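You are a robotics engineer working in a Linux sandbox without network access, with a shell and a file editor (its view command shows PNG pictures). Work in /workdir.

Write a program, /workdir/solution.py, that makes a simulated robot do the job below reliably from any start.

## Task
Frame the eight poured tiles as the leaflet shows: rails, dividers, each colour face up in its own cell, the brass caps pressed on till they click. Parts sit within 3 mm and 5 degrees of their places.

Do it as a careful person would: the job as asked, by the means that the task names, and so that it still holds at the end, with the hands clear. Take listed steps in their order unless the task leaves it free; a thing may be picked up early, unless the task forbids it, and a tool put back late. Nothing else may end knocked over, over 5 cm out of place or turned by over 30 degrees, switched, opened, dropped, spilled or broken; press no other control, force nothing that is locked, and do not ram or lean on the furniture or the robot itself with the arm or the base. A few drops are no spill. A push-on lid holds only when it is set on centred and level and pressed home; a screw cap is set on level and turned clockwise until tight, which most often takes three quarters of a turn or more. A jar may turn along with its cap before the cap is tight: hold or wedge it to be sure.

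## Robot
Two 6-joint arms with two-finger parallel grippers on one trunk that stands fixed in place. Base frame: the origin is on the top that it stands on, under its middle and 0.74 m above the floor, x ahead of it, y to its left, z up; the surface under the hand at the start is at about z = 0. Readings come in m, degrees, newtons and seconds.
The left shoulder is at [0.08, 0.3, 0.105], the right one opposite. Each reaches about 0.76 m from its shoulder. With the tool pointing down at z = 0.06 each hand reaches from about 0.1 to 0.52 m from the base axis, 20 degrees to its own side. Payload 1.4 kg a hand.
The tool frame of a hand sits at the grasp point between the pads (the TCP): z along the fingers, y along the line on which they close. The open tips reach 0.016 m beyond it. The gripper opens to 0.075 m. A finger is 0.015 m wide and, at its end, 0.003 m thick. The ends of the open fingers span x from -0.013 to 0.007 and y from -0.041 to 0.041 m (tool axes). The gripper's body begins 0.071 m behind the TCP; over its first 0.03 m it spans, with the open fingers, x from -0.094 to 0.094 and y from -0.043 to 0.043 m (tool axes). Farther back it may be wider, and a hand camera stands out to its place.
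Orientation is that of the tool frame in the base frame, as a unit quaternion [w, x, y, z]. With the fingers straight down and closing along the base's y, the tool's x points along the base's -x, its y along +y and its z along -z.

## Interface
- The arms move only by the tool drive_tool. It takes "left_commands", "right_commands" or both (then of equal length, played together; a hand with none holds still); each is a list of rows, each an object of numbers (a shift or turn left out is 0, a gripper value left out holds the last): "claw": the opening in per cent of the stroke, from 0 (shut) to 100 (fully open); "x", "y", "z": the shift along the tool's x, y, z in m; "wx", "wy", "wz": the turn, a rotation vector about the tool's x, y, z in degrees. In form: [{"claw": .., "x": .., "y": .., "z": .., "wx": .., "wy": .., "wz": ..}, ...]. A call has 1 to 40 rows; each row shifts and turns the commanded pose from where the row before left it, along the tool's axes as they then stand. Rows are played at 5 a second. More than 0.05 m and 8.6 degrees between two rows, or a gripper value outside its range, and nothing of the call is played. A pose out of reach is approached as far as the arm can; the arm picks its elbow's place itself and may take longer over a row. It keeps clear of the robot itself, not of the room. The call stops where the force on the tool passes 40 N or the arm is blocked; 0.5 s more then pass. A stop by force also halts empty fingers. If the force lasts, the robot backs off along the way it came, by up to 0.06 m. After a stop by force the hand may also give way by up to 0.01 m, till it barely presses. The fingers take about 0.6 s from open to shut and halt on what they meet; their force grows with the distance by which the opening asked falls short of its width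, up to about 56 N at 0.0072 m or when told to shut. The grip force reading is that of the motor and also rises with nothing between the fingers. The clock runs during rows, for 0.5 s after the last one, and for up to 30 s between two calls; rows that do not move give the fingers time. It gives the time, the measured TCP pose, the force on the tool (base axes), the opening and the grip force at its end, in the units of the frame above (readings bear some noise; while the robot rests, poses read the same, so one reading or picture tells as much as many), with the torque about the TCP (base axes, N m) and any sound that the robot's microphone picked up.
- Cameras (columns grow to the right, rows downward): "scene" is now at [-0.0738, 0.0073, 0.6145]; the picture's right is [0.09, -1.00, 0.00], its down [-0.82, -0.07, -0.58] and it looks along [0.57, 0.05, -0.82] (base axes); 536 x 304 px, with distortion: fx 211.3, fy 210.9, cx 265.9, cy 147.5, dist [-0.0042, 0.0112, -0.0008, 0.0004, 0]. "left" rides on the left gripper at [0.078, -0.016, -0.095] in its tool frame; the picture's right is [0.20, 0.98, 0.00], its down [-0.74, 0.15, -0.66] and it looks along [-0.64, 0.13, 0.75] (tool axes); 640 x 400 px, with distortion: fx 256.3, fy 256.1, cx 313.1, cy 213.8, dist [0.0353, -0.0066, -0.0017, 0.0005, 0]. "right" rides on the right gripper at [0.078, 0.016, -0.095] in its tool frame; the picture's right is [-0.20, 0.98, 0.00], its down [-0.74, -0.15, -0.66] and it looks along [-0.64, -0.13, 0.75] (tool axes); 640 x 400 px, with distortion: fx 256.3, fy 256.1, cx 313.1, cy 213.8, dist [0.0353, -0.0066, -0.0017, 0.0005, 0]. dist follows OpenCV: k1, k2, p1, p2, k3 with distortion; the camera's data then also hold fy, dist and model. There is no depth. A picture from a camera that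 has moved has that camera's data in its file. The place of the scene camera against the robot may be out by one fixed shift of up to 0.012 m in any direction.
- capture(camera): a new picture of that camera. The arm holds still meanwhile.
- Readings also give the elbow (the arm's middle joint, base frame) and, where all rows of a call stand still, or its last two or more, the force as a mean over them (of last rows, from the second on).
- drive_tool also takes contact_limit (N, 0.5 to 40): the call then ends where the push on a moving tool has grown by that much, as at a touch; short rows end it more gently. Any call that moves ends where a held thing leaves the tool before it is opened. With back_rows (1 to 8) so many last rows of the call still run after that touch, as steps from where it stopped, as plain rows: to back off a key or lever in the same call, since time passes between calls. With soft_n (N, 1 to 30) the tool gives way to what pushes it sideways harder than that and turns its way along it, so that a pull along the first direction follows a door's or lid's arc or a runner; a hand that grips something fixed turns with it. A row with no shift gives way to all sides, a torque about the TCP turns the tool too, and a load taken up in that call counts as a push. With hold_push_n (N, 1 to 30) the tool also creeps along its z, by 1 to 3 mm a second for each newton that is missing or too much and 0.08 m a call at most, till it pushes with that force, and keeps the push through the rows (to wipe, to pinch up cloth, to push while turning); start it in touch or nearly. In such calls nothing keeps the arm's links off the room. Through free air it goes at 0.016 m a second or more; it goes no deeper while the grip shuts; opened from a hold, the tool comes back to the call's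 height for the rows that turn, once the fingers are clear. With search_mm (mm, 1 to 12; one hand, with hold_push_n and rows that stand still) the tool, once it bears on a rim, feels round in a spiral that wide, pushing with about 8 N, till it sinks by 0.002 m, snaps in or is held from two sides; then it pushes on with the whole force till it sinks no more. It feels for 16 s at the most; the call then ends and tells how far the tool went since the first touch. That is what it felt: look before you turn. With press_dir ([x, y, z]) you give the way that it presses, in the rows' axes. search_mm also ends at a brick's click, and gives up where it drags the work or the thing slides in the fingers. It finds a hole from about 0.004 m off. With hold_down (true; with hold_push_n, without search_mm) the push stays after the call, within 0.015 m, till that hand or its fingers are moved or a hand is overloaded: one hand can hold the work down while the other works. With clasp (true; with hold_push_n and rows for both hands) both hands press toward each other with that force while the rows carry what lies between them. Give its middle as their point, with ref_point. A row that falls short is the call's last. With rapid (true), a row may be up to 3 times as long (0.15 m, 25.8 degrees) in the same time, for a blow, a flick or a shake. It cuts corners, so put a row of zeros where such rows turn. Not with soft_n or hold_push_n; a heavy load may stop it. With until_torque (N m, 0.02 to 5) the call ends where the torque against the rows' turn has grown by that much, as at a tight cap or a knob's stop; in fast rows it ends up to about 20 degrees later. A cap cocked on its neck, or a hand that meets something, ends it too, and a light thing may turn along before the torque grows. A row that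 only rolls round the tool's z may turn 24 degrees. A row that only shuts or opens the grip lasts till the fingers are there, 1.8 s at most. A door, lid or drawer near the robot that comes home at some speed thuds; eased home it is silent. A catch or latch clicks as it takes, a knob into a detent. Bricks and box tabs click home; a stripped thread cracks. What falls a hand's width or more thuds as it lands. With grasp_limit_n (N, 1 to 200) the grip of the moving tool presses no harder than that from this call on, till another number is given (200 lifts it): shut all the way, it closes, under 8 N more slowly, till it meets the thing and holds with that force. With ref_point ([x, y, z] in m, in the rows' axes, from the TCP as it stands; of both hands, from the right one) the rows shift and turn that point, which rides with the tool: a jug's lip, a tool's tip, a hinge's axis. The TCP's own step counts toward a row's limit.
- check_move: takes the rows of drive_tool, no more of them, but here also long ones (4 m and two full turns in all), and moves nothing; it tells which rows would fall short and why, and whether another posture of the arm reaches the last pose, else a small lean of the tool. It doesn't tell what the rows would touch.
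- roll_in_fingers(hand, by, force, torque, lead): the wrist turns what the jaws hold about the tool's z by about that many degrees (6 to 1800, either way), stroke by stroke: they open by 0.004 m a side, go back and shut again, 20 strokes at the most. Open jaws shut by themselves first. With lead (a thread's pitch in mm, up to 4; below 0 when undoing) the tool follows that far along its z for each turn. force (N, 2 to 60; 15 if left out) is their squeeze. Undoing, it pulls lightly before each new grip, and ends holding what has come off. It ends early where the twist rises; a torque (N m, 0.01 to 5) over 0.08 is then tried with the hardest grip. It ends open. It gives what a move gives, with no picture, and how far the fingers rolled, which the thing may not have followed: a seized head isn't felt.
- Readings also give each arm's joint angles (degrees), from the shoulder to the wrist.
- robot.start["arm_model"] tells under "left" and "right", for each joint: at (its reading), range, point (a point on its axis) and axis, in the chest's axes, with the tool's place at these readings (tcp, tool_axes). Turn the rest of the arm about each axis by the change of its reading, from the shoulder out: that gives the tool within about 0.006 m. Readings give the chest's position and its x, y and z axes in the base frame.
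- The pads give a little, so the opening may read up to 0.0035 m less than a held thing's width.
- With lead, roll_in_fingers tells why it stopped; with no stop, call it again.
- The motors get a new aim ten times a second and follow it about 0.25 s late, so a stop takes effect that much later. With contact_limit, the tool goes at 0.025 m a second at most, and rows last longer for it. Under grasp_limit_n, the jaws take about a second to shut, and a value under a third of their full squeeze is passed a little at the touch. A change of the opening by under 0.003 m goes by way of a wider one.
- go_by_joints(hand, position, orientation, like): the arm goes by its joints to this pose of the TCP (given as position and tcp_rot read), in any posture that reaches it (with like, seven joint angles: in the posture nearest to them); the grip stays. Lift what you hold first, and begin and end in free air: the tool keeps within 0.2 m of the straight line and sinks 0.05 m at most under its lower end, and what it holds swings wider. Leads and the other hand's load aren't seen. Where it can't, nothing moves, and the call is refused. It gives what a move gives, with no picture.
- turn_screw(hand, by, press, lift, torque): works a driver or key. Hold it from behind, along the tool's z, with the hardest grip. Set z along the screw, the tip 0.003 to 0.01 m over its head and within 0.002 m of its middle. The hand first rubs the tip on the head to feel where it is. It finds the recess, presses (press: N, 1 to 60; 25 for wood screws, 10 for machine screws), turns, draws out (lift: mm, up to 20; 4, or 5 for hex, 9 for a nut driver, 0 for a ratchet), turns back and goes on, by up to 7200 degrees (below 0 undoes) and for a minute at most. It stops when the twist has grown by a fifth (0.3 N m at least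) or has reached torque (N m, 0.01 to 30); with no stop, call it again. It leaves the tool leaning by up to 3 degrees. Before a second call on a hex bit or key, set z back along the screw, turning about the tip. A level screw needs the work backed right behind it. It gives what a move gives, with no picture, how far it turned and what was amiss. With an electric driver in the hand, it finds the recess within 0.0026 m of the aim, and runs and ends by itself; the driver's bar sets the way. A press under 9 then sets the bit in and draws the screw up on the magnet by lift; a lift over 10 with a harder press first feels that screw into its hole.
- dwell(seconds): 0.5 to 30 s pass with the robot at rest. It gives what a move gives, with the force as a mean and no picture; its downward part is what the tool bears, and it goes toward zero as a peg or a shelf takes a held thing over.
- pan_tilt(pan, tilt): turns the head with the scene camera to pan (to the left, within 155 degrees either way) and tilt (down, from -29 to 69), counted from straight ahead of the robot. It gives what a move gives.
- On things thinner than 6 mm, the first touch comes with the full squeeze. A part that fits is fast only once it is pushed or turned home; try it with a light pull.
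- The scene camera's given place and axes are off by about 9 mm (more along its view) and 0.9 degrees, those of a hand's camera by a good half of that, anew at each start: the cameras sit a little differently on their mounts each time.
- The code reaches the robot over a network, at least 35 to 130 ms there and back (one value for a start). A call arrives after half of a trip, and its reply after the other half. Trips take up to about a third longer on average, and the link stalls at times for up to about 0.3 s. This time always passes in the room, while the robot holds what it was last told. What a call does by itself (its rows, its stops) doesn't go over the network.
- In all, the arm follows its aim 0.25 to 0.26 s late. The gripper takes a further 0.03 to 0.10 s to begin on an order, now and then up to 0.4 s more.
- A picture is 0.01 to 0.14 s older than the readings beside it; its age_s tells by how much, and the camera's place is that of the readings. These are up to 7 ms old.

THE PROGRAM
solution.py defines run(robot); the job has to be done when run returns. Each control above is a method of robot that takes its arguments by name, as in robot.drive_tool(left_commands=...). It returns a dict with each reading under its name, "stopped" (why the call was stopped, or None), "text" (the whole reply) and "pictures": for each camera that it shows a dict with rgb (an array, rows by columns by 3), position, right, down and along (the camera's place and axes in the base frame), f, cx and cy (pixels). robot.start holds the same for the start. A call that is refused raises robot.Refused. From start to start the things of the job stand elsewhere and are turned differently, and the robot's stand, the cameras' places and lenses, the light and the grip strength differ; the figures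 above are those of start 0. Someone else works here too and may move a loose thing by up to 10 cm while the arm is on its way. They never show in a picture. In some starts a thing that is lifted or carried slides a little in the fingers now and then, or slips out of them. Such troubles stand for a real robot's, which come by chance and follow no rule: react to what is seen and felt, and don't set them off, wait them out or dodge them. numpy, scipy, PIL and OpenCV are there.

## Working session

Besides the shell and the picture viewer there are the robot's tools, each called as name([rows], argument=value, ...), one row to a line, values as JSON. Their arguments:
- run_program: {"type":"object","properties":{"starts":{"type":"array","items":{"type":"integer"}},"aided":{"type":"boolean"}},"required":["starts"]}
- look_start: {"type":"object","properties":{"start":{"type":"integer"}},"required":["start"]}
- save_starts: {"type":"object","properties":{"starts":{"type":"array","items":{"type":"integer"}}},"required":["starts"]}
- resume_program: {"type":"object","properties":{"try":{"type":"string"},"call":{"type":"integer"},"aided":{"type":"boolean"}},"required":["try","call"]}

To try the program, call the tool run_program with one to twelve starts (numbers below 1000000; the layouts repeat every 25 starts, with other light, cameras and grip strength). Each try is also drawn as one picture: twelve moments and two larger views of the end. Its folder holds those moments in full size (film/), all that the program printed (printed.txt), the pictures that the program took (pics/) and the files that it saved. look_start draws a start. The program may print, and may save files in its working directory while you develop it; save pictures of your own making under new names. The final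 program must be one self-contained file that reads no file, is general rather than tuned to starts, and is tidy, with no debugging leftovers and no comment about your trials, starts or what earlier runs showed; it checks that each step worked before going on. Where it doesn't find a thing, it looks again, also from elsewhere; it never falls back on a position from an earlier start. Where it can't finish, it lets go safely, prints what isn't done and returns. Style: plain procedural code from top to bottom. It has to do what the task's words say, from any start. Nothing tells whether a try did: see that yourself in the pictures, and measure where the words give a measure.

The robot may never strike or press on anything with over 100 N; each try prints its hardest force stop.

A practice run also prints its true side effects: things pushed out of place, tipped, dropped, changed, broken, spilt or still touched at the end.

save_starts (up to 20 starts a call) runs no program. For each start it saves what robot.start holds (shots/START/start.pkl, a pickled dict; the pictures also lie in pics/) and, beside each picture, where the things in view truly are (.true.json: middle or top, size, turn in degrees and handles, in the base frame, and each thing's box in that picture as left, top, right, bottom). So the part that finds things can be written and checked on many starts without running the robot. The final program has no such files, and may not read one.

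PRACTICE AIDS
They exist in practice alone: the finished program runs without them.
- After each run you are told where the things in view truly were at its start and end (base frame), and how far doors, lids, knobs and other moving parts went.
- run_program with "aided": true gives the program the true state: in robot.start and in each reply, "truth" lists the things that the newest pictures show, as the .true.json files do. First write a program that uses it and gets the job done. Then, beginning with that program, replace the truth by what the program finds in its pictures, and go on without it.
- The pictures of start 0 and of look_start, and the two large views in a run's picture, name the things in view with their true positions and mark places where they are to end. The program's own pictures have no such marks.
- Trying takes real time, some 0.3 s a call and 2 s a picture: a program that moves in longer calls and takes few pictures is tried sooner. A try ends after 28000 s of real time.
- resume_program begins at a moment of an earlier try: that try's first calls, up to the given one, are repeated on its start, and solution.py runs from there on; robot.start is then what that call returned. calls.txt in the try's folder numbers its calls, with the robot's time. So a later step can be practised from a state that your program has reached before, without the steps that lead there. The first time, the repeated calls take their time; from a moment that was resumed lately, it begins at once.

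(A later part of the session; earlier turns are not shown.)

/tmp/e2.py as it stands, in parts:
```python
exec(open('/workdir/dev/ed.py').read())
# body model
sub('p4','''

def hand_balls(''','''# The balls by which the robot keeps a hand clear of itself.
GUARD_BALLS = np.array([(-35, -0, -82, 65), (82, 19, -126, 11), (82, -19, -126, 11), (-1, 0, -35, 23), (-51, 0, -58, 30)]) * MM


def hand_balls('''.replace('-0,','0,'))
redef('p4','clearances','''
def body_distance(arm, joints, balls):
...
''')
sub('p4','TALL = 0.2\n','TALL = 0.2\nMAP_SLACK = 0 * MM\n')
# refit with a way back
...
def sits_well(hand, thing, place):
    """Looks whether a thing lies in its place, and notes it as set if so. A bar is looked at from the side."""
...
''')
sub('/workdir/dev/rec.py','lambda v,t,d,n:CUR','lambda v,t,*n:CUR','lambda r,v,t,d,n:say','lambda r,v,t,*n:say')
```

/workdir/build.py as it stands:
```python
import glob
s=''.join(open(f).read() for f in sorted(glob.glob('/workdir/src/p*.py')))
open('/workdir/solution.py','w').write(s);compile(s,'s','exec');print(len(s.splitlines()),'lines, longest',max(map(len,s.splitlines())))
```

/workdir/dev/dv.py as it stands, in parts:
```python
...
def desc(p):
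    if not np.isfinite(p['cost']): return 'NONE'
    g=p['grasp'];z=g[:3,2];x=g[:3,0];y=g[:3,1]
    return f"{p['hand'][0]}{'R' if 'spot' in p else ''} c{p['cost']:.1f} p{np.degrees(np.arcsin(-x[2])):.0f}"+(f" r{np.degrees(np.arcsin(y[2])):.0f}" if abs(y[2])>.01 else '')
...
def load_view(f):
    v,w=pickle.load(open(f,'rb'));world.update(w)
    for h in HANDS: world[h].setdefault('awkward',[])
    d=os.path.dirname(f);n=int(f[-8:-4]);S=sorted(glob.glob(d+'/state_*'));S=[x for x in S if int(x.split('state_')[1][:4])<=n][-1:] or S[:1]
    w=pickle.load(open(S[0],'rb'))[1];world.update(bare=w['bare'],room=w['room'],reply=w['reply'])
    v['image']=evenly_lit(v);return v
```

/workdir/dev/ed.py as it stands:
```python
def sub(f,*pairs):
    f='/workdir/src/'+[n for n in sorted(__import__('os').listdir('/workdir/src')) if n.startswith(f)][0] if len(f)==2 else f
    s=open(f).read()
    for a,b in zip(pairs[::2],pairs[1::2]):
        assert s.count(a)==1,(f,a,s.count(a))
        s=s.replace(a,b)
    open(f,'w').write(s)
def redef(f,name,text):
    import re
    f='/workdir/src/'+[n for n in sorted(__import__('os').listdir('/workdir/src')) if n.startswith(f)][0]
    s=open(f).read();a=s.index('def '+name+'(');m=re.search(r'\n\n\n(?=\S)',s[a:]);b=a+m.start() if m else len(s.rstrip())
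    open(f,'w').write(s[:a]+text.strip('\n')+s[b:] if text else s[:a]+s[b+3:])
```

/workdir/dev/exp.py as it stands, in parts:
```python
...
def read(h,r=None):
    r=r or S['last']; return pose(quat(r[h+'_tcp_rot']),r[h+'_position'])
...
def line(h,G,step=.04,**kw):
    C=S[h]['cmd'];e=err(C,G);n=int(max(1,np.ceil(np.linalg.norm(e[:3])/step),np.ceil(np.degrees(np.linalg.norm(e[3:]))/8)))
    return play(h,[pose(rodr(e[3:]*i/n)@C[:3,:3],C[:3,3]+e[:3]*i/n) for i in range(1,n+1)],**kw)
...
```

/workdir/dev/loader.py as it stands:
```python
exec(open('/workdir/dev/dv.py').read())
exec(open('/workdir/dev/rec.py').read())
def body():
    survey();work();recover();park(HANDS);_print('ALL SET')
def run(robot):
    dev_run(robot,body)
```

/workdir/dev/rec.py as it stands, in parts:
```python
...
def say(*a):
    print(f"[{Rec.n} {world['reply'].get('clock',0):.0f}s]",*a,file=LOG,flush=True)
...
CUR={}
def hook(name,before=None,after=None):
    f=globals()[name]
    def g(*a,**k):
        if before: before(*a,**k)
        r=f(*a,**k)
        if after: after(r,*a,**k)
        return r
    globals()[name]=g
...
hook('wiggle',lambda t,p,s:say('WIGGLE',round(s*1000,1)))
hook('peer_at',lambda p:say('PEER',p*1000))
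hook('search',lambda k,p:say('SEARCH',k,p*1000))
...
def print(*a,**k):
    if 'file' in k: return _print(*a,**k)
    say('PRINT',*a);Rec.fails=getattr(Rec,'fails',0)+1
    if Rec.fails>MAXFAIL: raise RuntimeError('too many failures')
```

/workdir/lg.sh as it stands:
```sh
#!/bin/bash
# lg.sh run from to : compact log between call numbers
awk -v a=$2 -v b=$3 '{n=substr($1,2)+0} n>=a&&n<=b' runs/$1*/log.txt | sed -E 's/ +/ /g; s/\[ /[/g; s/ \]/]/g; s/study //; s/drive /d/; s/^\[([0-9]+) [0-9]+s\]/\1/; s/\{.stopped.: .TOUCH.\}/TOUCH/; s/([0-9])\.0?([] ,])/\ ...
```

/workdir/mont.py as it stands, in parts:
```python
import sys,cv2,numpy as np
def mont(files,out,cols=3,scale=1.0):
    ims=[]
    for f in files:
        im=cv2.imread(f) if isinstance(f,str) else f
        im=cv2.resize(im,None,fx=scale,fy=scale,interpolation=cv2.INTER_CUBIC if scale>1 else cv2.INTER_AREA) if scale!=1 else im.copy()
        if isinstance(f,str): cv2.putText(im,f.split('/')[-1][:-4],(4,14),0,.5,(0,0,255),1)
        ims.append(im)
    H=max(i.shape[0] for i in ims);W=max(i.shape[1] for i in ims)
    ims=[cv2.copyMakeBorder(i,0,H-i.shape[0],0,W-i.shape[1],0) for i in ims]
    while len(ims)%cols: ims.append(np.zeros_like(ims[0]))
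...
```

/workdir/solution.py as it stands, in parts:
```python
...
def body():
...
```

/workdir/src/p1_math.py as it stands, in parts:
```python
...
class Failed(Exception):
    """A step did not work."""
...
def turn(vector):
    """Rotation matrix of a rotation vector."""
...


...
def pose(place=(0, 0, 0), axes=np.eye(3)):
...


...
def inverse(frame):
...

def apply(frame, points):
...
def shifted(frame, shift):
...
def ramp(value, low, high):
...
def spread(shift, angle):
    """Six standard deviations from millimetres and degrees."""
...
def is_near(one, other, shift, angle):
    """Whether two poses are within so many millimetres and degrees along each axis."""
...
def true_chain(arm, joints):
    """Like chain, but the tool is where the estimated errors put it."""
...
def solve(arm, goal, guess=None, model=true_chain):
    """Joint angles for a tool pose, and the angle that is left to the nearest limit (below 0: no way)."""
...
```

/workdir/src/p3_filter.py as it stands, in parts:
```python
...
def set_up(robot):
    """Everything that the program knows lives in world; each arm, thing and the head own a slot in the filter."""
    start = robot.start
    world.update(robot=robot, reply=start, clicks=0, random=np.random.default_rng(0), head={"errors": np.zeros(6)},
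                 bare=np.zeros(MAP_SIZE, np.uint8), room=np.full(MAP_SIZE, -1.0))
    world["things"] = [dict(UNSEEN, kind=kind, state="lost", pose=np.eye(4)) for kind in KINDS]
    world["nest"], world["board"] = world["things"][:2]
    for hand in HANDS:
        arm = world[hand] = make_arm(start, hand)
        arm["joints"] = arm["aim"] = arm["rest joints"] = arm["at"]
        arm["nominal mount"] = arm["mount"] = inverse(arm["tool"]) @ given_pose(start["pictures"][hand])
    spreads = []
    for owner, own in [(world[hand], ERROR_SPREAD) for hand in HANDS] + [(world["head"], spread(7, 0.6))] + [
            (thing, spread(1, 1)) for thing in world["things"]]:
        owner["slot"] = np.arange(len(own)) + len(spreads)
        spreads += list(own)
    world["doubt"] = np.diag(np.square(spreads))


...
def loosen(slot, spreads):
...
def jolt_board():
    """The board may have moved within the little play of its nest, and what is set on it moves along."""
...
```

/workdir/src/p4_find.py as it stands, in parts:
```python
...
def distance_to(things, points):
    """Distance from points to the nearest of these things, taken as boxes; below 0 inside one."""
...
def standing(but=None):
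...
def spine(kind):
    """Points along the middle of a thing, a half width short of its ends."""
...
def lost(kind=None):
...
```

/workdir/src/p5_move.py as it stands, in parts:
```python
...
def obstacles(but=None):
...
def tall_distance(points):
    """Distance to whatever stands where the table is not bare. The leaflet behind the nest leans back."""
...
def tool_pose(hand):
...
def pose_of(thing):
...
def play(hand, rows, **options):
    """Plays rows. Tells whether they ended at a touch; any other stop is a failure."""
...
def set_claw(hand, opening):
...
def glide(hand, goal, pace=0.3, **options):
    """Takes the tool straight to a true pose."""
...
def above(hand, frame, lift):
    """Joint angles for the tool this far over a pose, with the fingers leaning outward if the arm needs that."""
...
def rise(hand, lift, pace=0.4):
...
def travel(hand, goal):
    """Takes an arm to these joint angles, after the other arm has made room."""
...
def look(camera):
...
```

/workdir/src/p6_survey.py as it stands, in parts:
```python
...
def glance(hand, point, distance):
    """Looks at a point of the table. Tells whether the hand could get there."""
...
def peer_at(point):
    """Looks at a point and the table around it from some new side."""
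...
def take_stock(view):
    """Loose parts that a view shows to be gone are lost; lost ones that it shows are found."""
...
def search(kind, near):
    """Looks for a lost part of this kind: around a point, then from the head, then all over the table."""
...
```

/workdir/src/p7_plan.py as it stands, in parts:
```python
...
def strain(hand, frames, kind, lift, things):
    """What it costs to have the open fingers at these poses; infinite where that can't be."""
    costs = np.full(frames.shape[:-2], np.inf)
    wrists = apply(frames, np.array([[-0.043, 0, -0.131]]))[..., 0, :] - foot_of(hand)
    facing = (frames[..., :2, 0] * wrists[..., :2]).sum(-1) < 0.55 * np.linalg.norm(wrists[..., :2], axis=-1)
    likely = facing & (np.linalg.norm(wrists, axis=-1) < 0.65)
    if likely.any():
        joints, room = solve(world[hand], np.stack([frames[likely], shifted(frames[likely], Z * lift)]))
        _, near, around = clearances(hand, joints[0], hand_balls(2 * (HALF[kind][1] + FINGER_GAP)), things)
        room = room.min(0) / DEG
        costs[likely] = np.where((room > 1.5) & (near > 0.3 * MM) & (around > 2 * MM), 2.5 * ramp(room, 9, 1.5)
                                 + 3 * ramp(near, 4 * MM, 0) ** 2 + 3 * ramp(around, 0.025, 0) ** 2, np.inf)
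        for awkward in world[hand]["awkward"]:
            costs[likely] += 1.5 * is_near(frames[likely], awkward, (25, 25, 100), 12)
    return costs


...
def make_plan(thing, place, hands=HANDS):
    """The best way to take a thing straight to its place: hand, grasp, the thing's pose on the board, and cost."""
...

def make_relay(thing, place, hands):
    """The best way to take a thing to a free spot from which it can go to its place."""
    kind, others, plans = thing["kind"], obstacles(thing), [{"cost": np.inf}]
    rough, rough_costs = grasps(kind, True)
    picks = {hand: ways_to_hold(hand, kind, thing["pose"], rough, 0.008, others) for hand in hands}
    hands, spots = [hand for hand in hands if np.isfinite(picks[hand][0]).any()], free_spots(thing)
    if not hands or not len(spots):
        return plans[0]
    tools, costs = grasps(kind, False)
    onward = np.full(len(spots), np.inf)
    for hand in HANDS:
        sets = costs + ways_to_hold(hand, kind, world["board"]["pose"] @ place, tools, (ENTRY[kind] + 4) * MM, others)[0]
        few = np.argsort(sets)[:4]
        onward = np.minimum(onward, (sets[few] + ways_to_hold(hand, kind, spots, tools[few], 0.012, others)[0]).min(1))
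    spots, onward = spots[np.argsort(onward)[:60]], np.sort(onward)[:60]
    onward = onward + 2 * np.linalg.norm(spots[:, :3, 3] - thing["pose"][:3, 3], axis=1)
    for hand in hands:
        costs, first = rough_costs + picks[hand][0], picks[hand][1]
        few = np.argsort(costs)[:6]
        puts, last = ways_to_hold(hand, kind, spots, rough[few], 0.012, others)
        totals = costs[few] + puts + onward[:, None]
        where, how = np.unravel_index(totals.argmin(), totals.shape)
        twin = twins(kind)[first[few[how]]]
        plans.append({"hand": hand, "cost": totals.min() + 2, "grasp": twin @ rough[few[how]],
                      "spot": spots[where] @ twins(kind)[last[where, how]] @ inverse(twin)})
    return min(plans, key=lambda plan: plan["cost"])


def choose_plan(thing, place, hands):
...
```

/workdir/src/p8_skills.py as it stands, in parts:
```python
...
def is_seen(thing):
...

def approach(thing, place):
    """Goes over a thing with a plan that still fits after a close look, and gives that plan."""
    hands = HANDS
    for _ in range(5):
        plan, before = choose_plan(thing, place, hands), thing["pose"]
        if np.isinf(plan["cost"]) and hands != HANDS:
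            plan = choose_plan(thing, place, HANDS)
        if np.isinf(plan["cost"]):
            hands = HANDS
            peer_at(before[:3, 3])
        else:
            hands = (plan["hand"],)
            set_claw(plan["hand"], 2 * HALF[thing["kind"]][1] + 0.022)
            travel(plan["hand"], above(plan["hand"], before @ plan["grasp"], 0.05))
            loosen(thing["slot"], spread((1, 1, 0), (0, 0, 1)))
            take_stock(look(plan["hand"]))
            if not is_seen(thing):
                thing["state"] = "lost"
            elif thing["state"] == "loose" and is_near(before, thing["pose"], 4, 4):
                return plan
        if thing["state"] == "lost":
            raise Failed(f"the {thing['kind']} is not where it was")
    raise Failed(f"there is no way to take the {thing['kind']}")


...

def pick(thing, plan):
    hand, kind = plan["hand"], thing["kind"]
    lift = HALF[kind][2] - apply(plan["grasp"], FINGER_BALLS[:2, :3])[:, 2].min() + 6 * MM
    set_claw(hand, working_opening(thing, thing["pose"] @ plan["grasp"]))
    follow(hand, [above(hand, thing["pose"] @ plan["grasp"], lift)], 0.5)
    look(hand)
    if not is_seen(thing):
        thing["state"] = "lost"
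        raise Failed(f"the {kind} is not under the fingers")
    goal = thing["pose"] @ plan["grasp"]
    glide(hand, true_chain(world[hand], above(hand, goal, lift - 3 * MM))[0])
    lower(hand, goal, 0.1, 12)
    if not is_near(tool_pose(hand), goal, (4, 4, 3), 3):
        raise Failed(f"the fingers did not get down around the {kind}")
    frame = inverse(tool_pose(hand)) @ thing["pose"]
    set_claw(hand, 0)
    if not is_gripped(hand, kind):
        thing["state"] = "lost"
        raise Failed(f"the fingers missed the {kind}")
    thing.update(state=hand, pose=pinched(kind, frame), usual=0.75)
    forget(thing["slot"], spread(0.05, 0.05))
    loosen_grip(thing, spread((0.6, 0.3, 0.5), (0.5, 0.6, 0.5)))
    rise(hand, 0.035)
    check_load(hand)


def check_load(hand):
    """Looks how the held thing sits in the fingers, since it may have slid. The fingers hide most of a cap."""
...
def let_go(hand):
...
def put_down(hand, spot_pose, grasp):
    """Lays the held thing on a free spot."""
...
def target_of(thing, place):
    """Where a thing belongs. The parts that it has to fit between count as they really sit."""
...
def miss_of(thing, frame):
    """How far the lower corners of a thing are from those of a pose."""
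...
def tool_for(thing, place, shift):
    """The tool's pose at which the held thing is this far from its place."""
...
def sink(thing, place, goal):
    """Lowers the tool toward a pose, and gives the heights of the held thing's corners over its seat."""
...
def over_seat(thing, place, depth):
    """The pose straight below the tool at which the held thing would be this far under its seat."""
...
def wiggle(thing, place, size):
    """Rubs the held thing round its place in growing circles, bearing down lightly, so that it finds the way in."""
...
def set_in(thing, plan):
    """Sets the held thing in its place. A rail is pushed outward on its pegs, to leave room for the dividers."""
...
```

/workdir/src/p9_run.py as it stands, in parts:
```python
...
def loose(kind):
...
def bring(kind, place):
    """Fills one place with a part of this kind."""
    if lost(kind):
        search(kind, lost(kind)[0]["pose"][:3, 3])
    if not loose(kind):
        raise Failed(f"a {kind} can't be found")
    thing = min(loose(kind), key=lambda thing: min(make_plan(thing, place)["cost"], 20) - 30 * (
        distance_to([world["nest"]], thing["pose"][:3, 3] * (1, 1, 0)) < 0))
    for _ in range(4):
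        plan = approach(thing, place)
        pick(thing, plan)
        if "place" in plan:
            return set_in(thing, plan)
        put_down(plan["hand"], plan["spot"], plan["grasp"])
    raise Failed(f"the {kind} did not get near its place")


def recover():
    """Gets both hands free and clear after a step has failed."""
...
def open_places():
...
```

resume_program(try="019_start104", call=620, aided=true)

```text
start 104: the program ran to its end; ended at 1089 s after 69 calls; force stops 0; side effects: tile red is still touched; picture: runs/021_start104/film.png
truly, at the start (base frame, m): long frame rail middle [0.498, -0.103, 0.006], turned -91.0 degrees; short frame rail middle [0.26, -0.292, 0.006], turned 8.0 degrees; long frame rail middle [0.152, -0.037, 0.006], turned -97.0 degrees; short frame rail middle [0.214, -0.147, 0.006], turned -92.0 degrees; long divider middle [0.33, -0.375, 0.005], turned 2.0 degrees; short divider middle [0.441, -0.305, 0.005], turned 171.0 degrees; short divider middle [0.46, -0.43, 0.005], turned -169.0 degrees; short divider middle [0.605, -0.359, 0.005], turned 72.0 degrees; teal poured tile middle [0.501, 0.17, 0.01], turned 84.0 degrees; gold poured tile middle [0.292, 0.333, 0.01], turned 121.0 degrees; cream poured tile middle [0.429, 0.259, 0.01], turned -61.0 degrees; green poured tile middle [0.424, 0.136, 0.01], turned 17.0 degrees; blue poured tile middle [0.333, 0.23, 0.01], turned -67.0 degrees; purple poured tile middle [0.246, 0.125, 0.01], turned -102.0 degrees; pink poured tile middle [0.125, 0.178, 0.01], turned -151.0 degrees; red poured tile middle [0.46, 0.35, 0.01], turned -130.0 degrees
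truly, at the end (base frame, m): long frame rail middle [0.498, -0.103, 0.006], turned -91.0 degrees; short frame rail middle [0.26, -0.292, 0.006], turned 8.0 degrees; long frame rail middle [0.433, -0.075, 0.019], turned -90.0 degrees; short frame rail middle [0.363, 0.064, 0.027], turned 180.0 degrees; long divider middle [0.33, -0.374, 0.005], turned 2.0 degrees; short divider middle [0.441, -0.303, 0.005], turned 171.0 degrees; short divider middle [0.46, -0.428, 0.005], turned -169.0 degrees; short divider middle [0.352, -0.126, 0.018], turned -6.0 degrees; teal poured tile middle [0.388, 0.019, 0.023], turned 180.0 degrees; gold poured tile middle [0.391, -0.045, 0.023], turned -180.0 degrees; cream poured tile middle [0.39, -0.105, 0.028], turned -6.0 degrees; green poured tile middle [0.422, 0.147, 0.01], turned 16.0 degrees; purple poured tile middle [0.246, 0.125, 0.01], turned -102.0 degrees; pink poured tile middle [0.125, 0.178, 0.01], turned -151.0 degrees; red poured tile middle [0.331, -0.17, 0.038], turned -180.0 degrees; corner cap middle [0.571, -0.346, 0.007], turned -7.0 degrees
```

```bash
cd /workdir; grep -n "GUARD_BALLS\|def snapshot\|def body_distance" src/*.py; grep -n -B3 "def hand_balls" src/p4_find.py src/p5_move.py; grep -n "def clearances\|^TALL" src/*.py; ./lg.sh 021_start104 0 9999 260 | head -24; ls runs/021_start104 | head -30 | tr '\n' ' '
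```

```text
src/p5_move.py-13-                       (80, -12, -95, 21)]) * MM
src/p5_move.py-14-
src/p5_move.py-15-
src/p5_move.py:16:def hand_balls(opening):
src/p5_move.py:5:TALL = 0.2
src/p5_move.py:49:def clearances(hand, joints, balls, things):
622 l UNMATCHED 0.20 cam 0 held 98:0.28:0.38 slid [0 -0 -0] off [-4.1 0.3 30.4 0.3 -0 -0.4] true z 47 t1 ['red:98:0.28']
622 l UNMATCHED 0.22 cam 0 held 101:0.87:0.90 slid [-0 0 -0.1] off [-4.3 -1.7 23.5 0.3 0.7 0.2] true z 47 t1 
622 REFIT red 0.28 0.87 [1.7 -0.2 7 0.3 -0 -0.9]
624 l UNMATCHED 0.26 cam 0 held 100:0.82:0.71 slid [-0.1 0 -0.2] off [2.5 -2.1 15.3 0.2 0.1 -0.2] true z 39 t1 
625 dl 7 18.2 6 F [-0.8, -0.5, -1.5] op 0.0487 TOUCH
626 dl 5 11.5 6 F [-0.2, 0.5, -0.6] op 0.0487 TOUCH
627 l UNMATCHED 0.27 cam 0 held 99:0.48:0.81 slid [-0 0.1 -0.2] off [2.4 -2.3 8.2 0.1 0.1 -0.1] true z 32 t1 ['red:99:0.48']
627 REFIT red 0.48 0.48 [0 0 0 0 0 0]
628 dl 2 0 6 4 F [1.8, -2, 9.2] op 0.0487 {'the left tool went since the first touch': [-0.0047, 0.0024, -0.0004]}
628 SEARCH_MM ght_opening: 0.0747 | right_gripper_force: 0.1 | right_joint angles: [-143.5, 16, 0, 50, 80.5, 92.1, 0.3] | right_elbow: [-0.016, -0.355, 0.3606] | left joints allow a turn about the tool's z of: [90, -150] | the left tool went since the first to
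629 l UNMATCHED 0.24 cam 0 held 48:0.60:0.87 slid [0.5 -0.3 2.8] off [-4.4 -1.1 -2.3 -0.6 0.3 0.1] true z 23 t0 
632 l UNMATCHED 0.20 cam 0 held 56:0.84:0.95 slid [0.3 0 0.8] off [-2.8 9 7.7 3.1 0.4 0.2] true z 31 t3 
633 dl 9 15.5 6 F [-0.7, 2, -1.6] op 0.0487 TOUCH
634 dl 8 12.7 6 F [2.5, -3.5, -0.1] op 0.0487 TOUCH
635 dl 7 10.9 6 F [1.5, -1.4, 0] op 0.0487 TOUCH
636 dl 4 8.2 6 F [-2.1, 1.5, -0.5] op 0.0487 TOUCH
637 l UNMATCHED 0.07 cam 0 held 51:0.59:0.78 slid [0 0.1 0.3] off [-1.3 1.3 0.1 0.1 0.1 -0.1] true z 24 t0 
637 REFIT red 0.59 0.59 [0 0 0 0 0 0]
640 l UNMATCHED 0.32 cam 0 held 79:0.78:0.81 slid [0 -0 0.2] off [-1.8 0.5 15.7 0.1 -0.4 -0.2] true z 40 t1 
641 dl 7 18.4 6 F [-1.6, 2.2, -1.1] op 0.0487 TOUCH
642 dl 6 14.6 6 F [-3.8, 5.8, -1.5] op 0.0487 TOUCH
643 dl 5 11.4 6 F [2.5, -3.2, 1.3] op 0.0487 TOUCH
644 dl 2 3.3 6 F [-2, 2.1, -0.5] op 0.0487 TOUCH
645 l UNMATCHED 0.29 cam 0 held 49:0.65:0.88 slid [-0 0.1 0.1] off [-2.9 1.7 -0.3 0.2 -0.1 -0.2] true z 23 t1 
calls.txt film film.png log.txt pics printed.txt raw.pkl solution.py state_0689_end.pkl v0622.jpg v0624.jpg v0627.jpg v0629.jpg v0632.jpg v0637.jpg v0640.jpg v0645.jpg v0648.jpg v0652.jpg v0655.jpg v0658.jpg v0661.jpg v0664.jpg v0667.jpg v0670.jpg v0673.jpg v0676.jpg v0679.jpg v0682.jpg v0685.jpg 
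```

View /workdir/runs/021_start104/film.png

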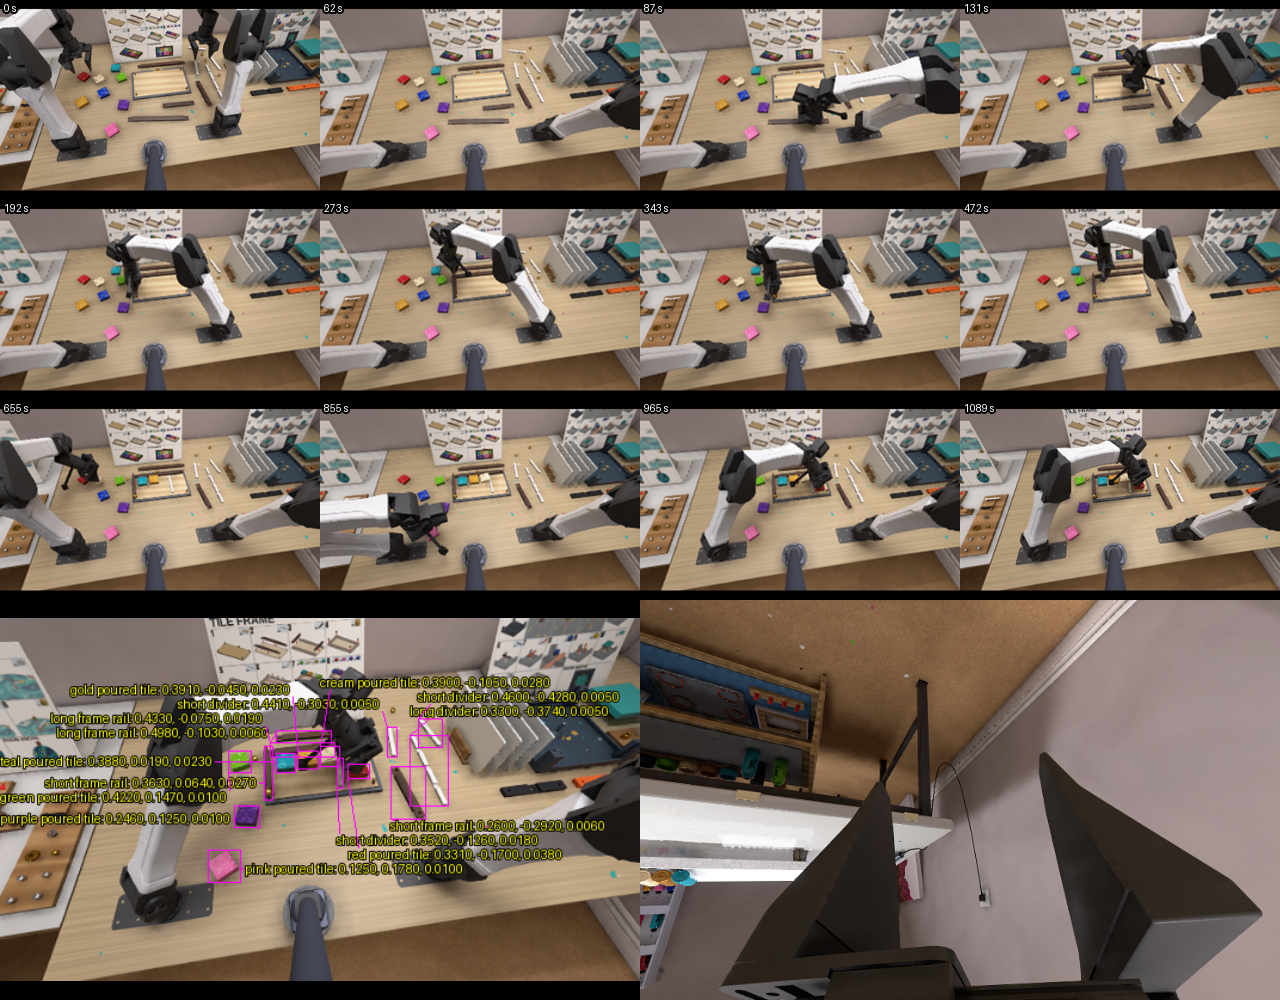

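```bash
cd /workdir; python3 - <<'EOF'
s=open('/tmp/e2.py').read()
s=s.replace("sub('p4','''\n\ndef hand_balls(","sub('p5','''\n\n\ndef hand_balls(").replace("''','''# The balls by which","''','''\n# The balls by which").replace("redef('p4','clearances'","redef('p5','clearances'").replace("sub('p4','TALL","sub('p5','TALL")
open('/tmp/e2.py','w').write(s)
EOF
git init -q 2>/dev/null; printf 'runs\nshots\npics\nstart0\n__pycache__\n' > .gitignore; git add -A src dev >/dev/null 2>&1; git -c user.name=a -c user.email=a@b commit -qm before 2>&1 | tail -1; cp -r src /tmp/src_before; python3 /tmp/e2.py && echo applied2
cat > /tmp/e3.py <<'EOF'
exec(open('/workdir/dev/ed.py').read())
sub('p8','''            hands = (plan["hand"],)
            set_claw(plan["hand"], 2 * HALF[thing["kind"]][1] + 0.022)
            travel(plan["hand"], above(plan["hand"], before @ plan["grasp"], 0.05))
            loosen(thing["slot"], spread((1, 1, 0), (0, 0, 1)))
            take_stock(look(plan["hand"]))
''','''            hands = (plan["hand"],)
            go_over(thing, plan)
''','''def approach(''','''def go_over(thing, plan):
    set_claw(plan["hand"], 2 * HALF[thing["kind"]][1] + 0.022)
    travel(plan["hand"], above(plan["hand"], thing["pose"] @ plan["grasp"], 0.05))
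    loosen(thing["slot"], spread((1, 1, 0), (0, 0, 1)))
    take_stock(look(plan["hand"]))


def approach(''',
'def pick(thing, plan):\n','def grip(thing, plan):\n    """Goes down from over a thing and shuts the fingers on it."""\n',
'''    rise(hand, 0.035)
    check_load(hand)
''','')
redef('p8','insert','''
def hover(thing, place, shift):
    """Brings the held thing this far from its place. The joints' friction may leave it short, so it tries again."""
    hand = thing["state"]
    for _ in range(3):
        glide(hand, tool_for(thing, place, shift))
        if is_near(tool_pose(hand), tool_for(thing, place, shift), (1.2, 1.2, 2.5), 1):
            break
    check_load(hand)


def is_in(kind, heights, attempt):
    """Whether the heights of a held thing's corners over its seat tell that it has gone in."""
    return max(heights.mean(), heights.max() - 3.5 * MM) < (4.5 if kind == "cap" else 2.5 + 0.15 * attempt) * MM


def off_line(place):
    """How far the long divider is from the board's middle line where a short one is to cross it."""
    crossing = (world["board"]["pose"] @ place)[None, :3, 3]
    return abs(apply(inverse(world["long divider"]["pose"]), crossing)[0, 1])


def insert(thing, place):
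    """Lowers the held thing into its place. Where it catches, it is rubbed about, or lifted and aimed anew."""
    hand, kind, clicks = thing["state"], thing["kind"], world["clicks"]
    entry, bias = (ENTRY[kind] + 3) * MM, np.zeros(3)
    travel(hand, above(hand, tool_for(thing, place, bias), entry + 0.011))
    check_load(hand)
    for attempt in range(8):
        hover(thing, place, bias + Z * entry)
        heights, last = sink(thing, place, tool_for(thing, place, bias - 3 * MM * Z)), np.inf
        bias -= 0.5 * np.clip(miss_of(thing, target_of(thing, place)).mean(0), -3 * MM, 3 * MM) * (1, 1, 0)
        # Rubbing shoves the loose dividers about, so a tile is aimed anew a few times first.
        while not is_in(kind, heights, attempt) and heights.mean() < last - 1.5 * MM and (attempt > 3 or kind not in TILES):
            last = heights.mean()
            wiggle(thing, place, (3 + 0.2 * attempt) * MM)
            heights = sink(thing, place, over_seat(thing, place, 3 * MM))
        if world["clicks"] > clicks and kind == "cap":
            return
        if is_in(kind, heights, attempt) and (kind != "cap" or press(thing, place)):
            return
        rise(hand, max(entry - heights.min(), 2 * MM), 0.15)
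        if kind == "short divider" and off_line(place) > 1.4 * MM:
            raise Failed("the long divider has shifted")
    world[hand]["awkward"].append(tool_pose(hand))
    raise Failed(f"the {kind} does not go in")
''')
redef('p8','press','''
def press(thing, place):
    """Presses a cap down, harder each time. Tells whether it has clicked or is seen to be home."""
    clicks = world["clicks"]
    for force in (14, 20, 28):
        glide(thing["state"], over_seat(thing, place, 0.02), 0.05, contact_limit=force)
        if world["clicks"] > clicks:
            return True
    return (np.abs(pose_of(thing) - target_of(thing, place))[:3, 3] < np.array([2.5, 2.5, 0.8]) * MM).all()
''')
redef('p8','centre','''
def off_centre(thing, place):
    """How far a tile is from the middle of its play, or the long divider's notches are from the middle line."""
    frame = inverse(world["board"]["pose"] @ place) @ pose_of(thing)
    if thing["kind"] in TILES:
        return np.linalg.norm(frame[:2, 3])
    return np.abs(apply(frame, np.outer((-0.064, 0.064), X))[:, 1]).max()


def centre(thing, place):
    """Nudges the held thing to the middle of its play."""
    for attempt in range(20):
        if off_centre(thing, place) < ((1.2 if thing["kind"] in TILES else 0.4) + 0.02 * attempt) * MM:
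            return
        glide(thing["state"], shifted(world["board"]["pose"] @ place, Z * MM) @ inverse(thing["pose"]))
        jolt_board()
        check_load(thing["state"])


def adjust(thing):
    """Takes hold of a part in the frame and centres it without lifting it out."""
    place = thing["place"]
    plan = make_plan(thing, place)
    if np.isfinite(plan["cost"]):
        go_over(thing, plan)
        grip(thing, plan)
        try:
            check_load(plan["hand"])
            centre(thing, place)
        finally:
            let_go(plan["hand"])
            sits_well(plan["hand"], thing, place)
''')
sub('p3','''    world["nest"], world["board"] = world["things"][:2]
''','''    world.update({kind: world["things"][KINDS.index(kind)] for kind in ("nest", "board", "long divider")})
''')
sub('p9','''    if lost(kind):
        search(''','''    if kind == "short divider" and off_line(place) > MM:
        adjust(world["long divider"])
    if lost(kind):
        search(''','''        pick(thing, plan)
''','''        grip(thing, plan)
        rise(plan["hand"], 0.035)
        check_load(plan["hand"])
''')
redef('p9','work','''
def look_over():
    """Looks the full frame over from close by, and centres the tiles that their neighbours have pushed aside."""
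    tiles = [thing for thing in standing() if thing["kind"] in TILES]
    for tile in tiles:
        loosen(tile["slot"], spread((0.5, 0.5, 0), (0, 0, 0.5)))
    for point in apply(world["board"]["pose"], np.outer((0.065, -0.065), Y)):
        any(glance(hand, point, 0.12) for hand in sorted(HANDS, key=is_parked))
    for tile in tiles:
        if tile["state"] == "set" and off_centre(tile, tile["place"]) > 2.3 * MM:
            adjust(tile)


def work():
    """Fills the places in order, then looks the frame over. A step that fails is tried again, a few times."""
    failures, checked = 0, False
    while open_places() or not checked:
        try:
            if failures:
                recover()
            if open_places():
                bring(*open_places()[0])
            else:
                look_over()
                checked = True
            failures = 0
        except (Failed, world["robot"].Refused) as trouble:
            failures += 1
            if failures > 8:
                raise
            print(f"Trying again: {trouble}")
''')
sub('/workdir/dev/rec.py','''hook('peer_at',''','''hook('adjust',lambda t:(CUR.update(place=t['place']),say('ADJUST',t['kind'],round(off_centre(t,t['place'])*1000,1))))
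hook('look_over',after=lambda r:say('FINAL',[round(float(np.linalg.norm((inverse(world['board']['pose']@t['place'])@t['pose'])[:2,3])*1000),1) for t in standing()[2:] if 'place' in t]))
hook('peer_at',''')
sub('/workdir/dev/dv.py','''    w=pickle.load(open(S[0],'rb'))[1];''','''    world['long divider']=world['things'][10];w=pickle.load(open(S[0],'rb'))[1];''')
EOF
python3 /tmp/e3.py && echo applied3 && python3 build.py && cp dev/loader.py solution.py
export OPENBLAS_NUM_THREADS=1; cat > plan_test.py <<'EOF'
exec(open('dev/dv.py').read())
# plan_test.py state files: can every loose part be planned, with the frame as built so far?
for f in sys.argv[1:]:
    world.update(pickle.load(open(f,'rb'))[1]);world['long divider']=world['things'][10];t0=time.time();out=[]
    for h in HANDS: world[h]['awkward']=[]
    for kind,place in open_places():
        if not loose(kind): out.append(kind+' LOST');continue
        t=min(loose(kind),key=lambda t:min(make_plan(t,place)['cost'],20));p=choose_plan(t,place,HANDS)
        if p['cost']>3 or 'spot' in p: out.append(f"{kind}@{t['pose'][0,3]*1000:.0f},{t['pose'][1,3]*1000:.0f} {desc(p)}")
        t.update(state='set',place=place,pose=world['board']['pose']@place)
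    print(f.split('/')[1],f'{time.time()-t0:.0f}s',' | '.join(out),flush=True)
EOF
python3 plan_test.py $(for s in 100 102 103 104 105 106; do ls runs/019_start$s/state_*bring* | head -1; done)
```

```text
bash: line 180: git: command not found
applied2
applied3
1893 lines, longest 131
019_start100 47s cap@706,-337 r c4.5 p40 | short divider@446,-345 rR c8.2 p5 r-18 | short divider@582,-307 rR c6.9 p15 r-10
019_start102 22s short divider@646,-501 rR c5.9 p43 r-10 | short divider@499,-548 rR c8.1 p14 r-18 | cream@588,226 lR c3.0 p25
019_start103 16s cap@714,-150 NONE
019_start104 18s short divider@611,-363 rR c4.1 p25 r-10 | pink@130,174 l c3.2 p25
019_start105 20s short divider@386,-418 rR c5.3 p29 r-10 | short divider@631,-365 rR c6.3 p14 r18 | cream@640,281 lR c7.1 p29 r-10 | green@376,351 l c3.7 p40
019_start106 34s cap@646,-153 r c5.1 p48 | short divider@250,-347 r c4.2 p40
```

```bash
cd /workdir; export OPENBLAS_NUM_THREADS=1; cat > t.py <<'EOF'
exec(open('dev/dv.py').read())
world.update(pickle.load(open(sorted(glob.glob('runs/019_start103/state_*end*'))[-1],'rb'))[1])
t=loose('cap')[0];hand='right';arm=world[hand]
R=[]
for roll in (0,-10,10,-18,18):
  for pitch in (44,48,50,52):
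    axes=turn(X*roll*DEG)@turn(Y*pitch*DEG)@np.diag([1.,-1,-1])
    side=HALF['cap'][1]+FINGER_GAP+3*MM
    tips=apply(pose(axes=axes),np.array([(x*MM,y,16*MM) for x in (7,-5) for y in (side,-side)]))
    tool=pose((-tips[:,0].mean(),-tips[:,1].mean(),2*MM-HALF['cap'][2]-tips[:,2].min()),axes)
    F=t['pose']@pose(axes=turn(Z*np.arange(0,360,5)[:,None]*DEG))@tool
    j,room=solve(arm,F);T=true_chain(arm,j)[0];B=hand_balls(.021)
    td=tall_distance(apply(T,B[:,:3]))-B[:,3];low=(apply(T,B[:,:3])[...,2]-B[:,3])[:,-5:].min(1)
    near=(distance_to(obstacles(t),apply(T,B[:,:3]))-B[:,3]).min(1)
    ok=np.flatnonzero(room>0)
    print(roll,pitch,f'low {low[0]*1000:.0f}',[f"{np.degrees(np.arctan2(-F[i,1,0],-F[i,0,0])):.0f}: el{j[i,2]/DEG:.0f} tall{td[i].min()*1000:.0f}({td[i].argmin()}) n{near[i]*1000:.0f}" for i in ok[::2]])
print([(a['kind'],np.round(a['pose'][:2,3]*1000)) for a in standing() if a['pose'][0,3]>.55])
EOF
python3 t.py | cut -c1-250
```

```text
0 44 low 60 []
0 48 low 59 ['-5: el30 tall-20(25) n-3', '5: el37 tall-18(25) n-9', '15: el38 tall-14(25) n-9', '25: el34 tall-10(25) n3']
0 50 low 58 ['-10: el34 tall-20(25) n6', '0: el43 tall-18(25) n-13', '10: el46 tall-16(25) n-13', '20: el44 tall-12(25) n-9', '30: el38 tall-6(25) n11']
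0 52 low 58 ['-15: el35 tall-29(29) n17', '-5: el46 tall-20(25) n-7', '5: el51 tall-16(25) n-18', '15: el51 tall-12(25) n-18', '25: el48 tall-8(25) n-0', '35: el40 tall-2(25) n13']
-10 44 low 60 []
-10 48 low 59 ['-31: el33 tall-37(29) n27', '-21: el41 tall-11(29) n5', '-11: el42 tall0(25) n-9', '-1: el39 tall2(25) n-5']
-10 50 low 59 ['-36: el34 tall-47(29) n27', '-26: el44 tall-25(29) n15', '-16: el48 tall-1(29) n-7', '-6: el48 tall2(25) n-14', '4: el44 tall4(25) n-9', '14: el33 tall8(25) n4']
-10 52 low 58 ['-42: el31 tall-57(29) n27', '-32: el46 tall-37(29) n26', '-22: el52 tall-13(29) n4', '-12: el54 tall0(25) n-18', '-2: el52 tall4(25) n-14', '8: el46 tall8(25) n-8', '18: el33 tall12(25) n12']
10 44 low 60 []
10 48 low 59 ['16: el31 tall-36(25) n-5', '26: el40 tall-34(25) n-9', '36: el43 tall-28(25) n1', '46: el40 tall-20(25) n19', '56: el32 tall-11(25) n4']
10 50 low 59 ['12: el35 tall-38(25) n-9', '22: el45 tall-34(25) n-13', '32: el48 tall-30(25) n-10', '42: el48 tall-24(25) n10', '52: el44 tall-13(25) n8', '62: el32 tall-4(25) n-6']
10 52 low 58 ['8: el36 tall-40(25) n-5', '18: el47 tall-36(25) n-14', '28: el53 tall-32(25) n-18', '38: el54 tall-26(25) n-1', '48: el51 tall-15(25) n15', '58: el45 tall-6(25) n-2']
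-18 44 low 60 ['-41: el34 tall-40(29) n27', '-31: el38 tall-17(29) n15', '-21: el36 tall5(29) n0']
-18 48 low 59 ['-54: el35 tall-56(29) n26', '-44: el45 tall-45(29) n25', '-34: el49 tall-23(29) n14', '-24: el49 tall3(29) n-6', '-14: el44 tall16(25) n-9', '-4: el33 tall18(25) n-2']
-18 50 low 58 ['-60: el31 tall-65(29) n27', '-50: el46 tall-53(29) n25', '-40: el52 tall-35(29) n24', '-30: el54 tall-11(29) n3', '-20: el53 tall13(29) n-14', '-10: el47 tall18(25) n-7', '0: el35 tall20(25) n-2']
-18 52 low 58 ['-61: el35 tall-69(29) n27', '-51: el50 tall-55(29) n24', '-41: el56 tall-37(29) n23', '-31: el58 tall-13(29) n3', '-21: el57 tall11(29) n-18', '-11: el53 tall18(25) n-11', '-1: el43 tall22(25) n-6']
18 44 low 60 ['42: el33 tall-44(25) n3', '52: el38 tall-37(25) n19', '62: el37 tall-28(25) n16']
18 48 low 59 ['29: el36 tall-48(25) n-8', '39: el45 tall-44(25) n-8', '49: el49 tall-35(25) n9', '59: el49 tall-26(25) n14', '69: el45 tall-16(25) n2', '79: el34 tall-4(25) n-5']
18 50 low 59 ['25: el37 tall-50(25) n-6', '35: el48 tall-44(25) n-14', '45: el53 tall-37(25) n-2', '55: el54 tall-28(25) n19', '65: el52 tall-18(25) n3', '75: el45 tall-6(25) n-6']
18 52 low 58 ['22: el37 tall-50(25) n-10', '32: el50 tall-46(25) n-17', '42: el56 tall-40(25) n-12', '52: el58 tall-30(25) n9', '62: el57 tall-20(25) n8', '72: el53 tall-10(25) n-7', '82: el43 tall2(25) n-11']
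[('cap', array([ 715., -150.])), ('short divider', array([ 596., -171.])), ('short divider', array([ 665., -275.])), ('cream', array([618., 369.]))]
```

```bash
cd /workdir; cat > /tmp/e4.py <<'EOF'
exec(open('/workdir/dev/ed.py').read())
sub('p5','MAP_SLACK = 0 * MM\n','',' + MAP_SLACK','')
sub('p7','(around > 2 * MM)','(around > -4 * MM)','3 * ramp(around, 0.025, 0) ** 2','4.5 * ramp(around, 0.025, -0.005) ** 2',
'''    if rough and kind in TILES + ("cap",):
        holds, rolls = (0, 14) if kind in TILES else holds, (0, -10, 10)
    elif rough:
''','''    if rough and kind in TILES:
        holds, rolls = (0, 14), (0, -10, 10)
    elif rough and kind == "cap":
        rolls = (0, -10, 10, -18, 18)
    elif rough:
''',
'def make_relay(thing, place, hands):\n    """The best way to take a thing to a free spot from which it can go to its place."""',
'def make_relay(thing, place, hands, away=None):\n    """The best way to take a thing to a free spot from which it can go to its place, well away from another thing."""',
'''    if not hands or not len(spots):
''','''    if away:
        spots = spots[distance_to([away], apply(spots, spine(kind))).min(1) > 0.18]
    if not hands or not len(spots):
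''')
redef('p7','choose_plan','''
def choose_plan(thing, place, hands, away=None):
    plan = {"cost": np.inf} if away else make_plan(thing, place, hands)
    if plan["cost"] > 4:
        plan = min(plan, make_relay(thing, place, hands, away), key=lambda plan: plan["cost"])
    return plan


def blocker_of(thing, place):
    """A loose part without which there would be a way to take a thing; or None."""
    others = [other for other in standing(thing) if other["state"] == "loose"]
    for other in sorted(others, key=lambda other: distance_to([other], thing["pose"][:3, 3]))[:3]:
        other["state"] = "lost"
        cost = choose_plan(thing, place, HANDS)["cost"]
        other["state"] = "loose"
        if np.isfinite(cost):
            return other
    return None
''')
redef('p8','approach','''
def approach(thing, place, away=None):
    """Goes over a thing with a plan that still fits after a close look, and gives that plan; None if there is none."""
    hands = HANDS
    for _ in range(4):
        plan, before = choose_plan(thing, place, hands, away), thing["pose"]
        if np.isinf(plan["cost"]) and hands != HANDS:
            plan = choose_plan(thing, place, HANDS, away)
        if np.isinf(plan["cost"]):
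            hands = HANDS
            peer_at(before[:3, 3])
        else:
            hands = (plan["hand"],)
            go_over(thing, plan)
            if not is_seen(thing):
                thing["state"] = "lost"
            elif thing["state"] == "loose" and is_near(before, thing["pose"], 4, 4):
                return plan
        if thing["state"] == "lost":
            raise Failed(f"the {thing['kind']} is not where it was")
    return None
''')
redef('p9','bring','''
def carry(thing, plan):
    """Takes a thing from under the hand to its place or to a spot on the way."""
    grip(thing, plan)
    rise(plan["hand"], 0.035)
    check_load(plan["hand"])
    if "place" in plan:
        set_in(thing, plan)
    else:
        put_down(plan["hand"], plan["spot"], plan["grasp"])


def make_room(thing, place):
    """Moves a loose part that is in the way of taking a thing."""
    other = blocker_of(thing, place)
    plan = other and approach(other, dict(open_places())[other["kind"]], thing)
    if not plan:
        raise Failed(f"there is no way to take the {thing['kind']}")
    carry(other, plan)


def bring(kind, place):
    """Fills one place with a part of this kind."""
    if kind == "short divider" and off_line(place) > MM:
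        adjust(world["long divider"])
    if lost(kind):
        search(kind, lost(kind)[0]["pose"][:3, 3])
    if not loose(kind):
        raise Failed(f"a {kind} can't be found")
    thing = min(loose(kind), key=lambda thing: min(make_plan(thing, place)["cost"], 20) - 30 * (
        distance_to([world["nest"]], thing["pose"][:3, 3] * (1, 1, 0)) < 0))
    for _ in range(4):
        plan = approach(thing, place)
        if plan:
            carry(thing, plan)
        else:
            make_room(thing, place)
        if thing["state"] == "set":
            return
    raise Failed(f"the {kind} did not get near its place")
''')
sub('/workdir/dev/rec.py',"hook('peer_at',","hook('make_room',lambda t,p:say('MAKEROOM',t['kind']))\nhook('peer_at',")
sub('/workdir/plan_test.py',"        t.update(","        if np.isinf(p['cost']):\n            o=blocker_of(t,place);out.append('blocker '+(o['kind']+' '+desc(choose_plan(o,dict(open_places())[o['kind']],HANDS,t)) if o else 'NONE'))\n        t.update(")
EOF
python3 /tmp/e4.py && echo ok && python3 build.py && cp dev/loader.py solution.py; export OPENBLAS_NUM_THREADS=1; python3 plan_test.py $(for s in 103 105; do ls runs/019_start$s/state_*bring* | head -1; done)
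```

```text
ok
1928 lines, longest 131
019_start103 38s cap@714,-150 NONE | blocker short divider rR c4.3 p29 r10
019_start105 22s short divider@386,-418 rR c5.3 p29 r-10 | short divider@631,-365 rR c6.3 p14 r18 | cream@640,281 lR c7.2 p29 r-10 | green@376,351 l c3.7 p40
```

```bash
cd /workdir; ls; ls runs | tail -20; wc -l src/*.py; cat solution.py | head -30
```

```text
__pycache__
a.txt
b.txt
build.py
cal1.py
cal2.py
cal3.py
cal4.py
cal5.py
cal6.py
cal7.py
crop.py
dev
lay.py
lg.sh
mont.py
pics
plan_test.py
runs
shots
show.py
solution.py
src
start0
t.py
t2.py
t3.py
t4.py
011_start100
012_start100
013_start100
014_start100
015_start100
016_start100
016_start101
017_start100
017_start101
017_start102
017_start103
018_start103
019_start100
019_start102
019_start103
019_start104
019_start105
019_start106
020_start100
021_start104
  200 src/p1_math.py
  267 src/p2_shapes.py
  312 src/p3_filter.py
  216 src/p4_find.py
  246 src/p5_move.py
  108 src/p6_survey.py
  156 src/p7_plan.py
  311 src/p8_skills.py
  112 src/p9_run.py
 1928 total
exec(open('/workdir/dev/dv.py').read())
exec(open('/workdir/dev/rec.py').read())
def body():
    survey();work();recover();park(HANDS);_print('ALL SET')
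def run(robot):
    dev_run(robot,body)
```

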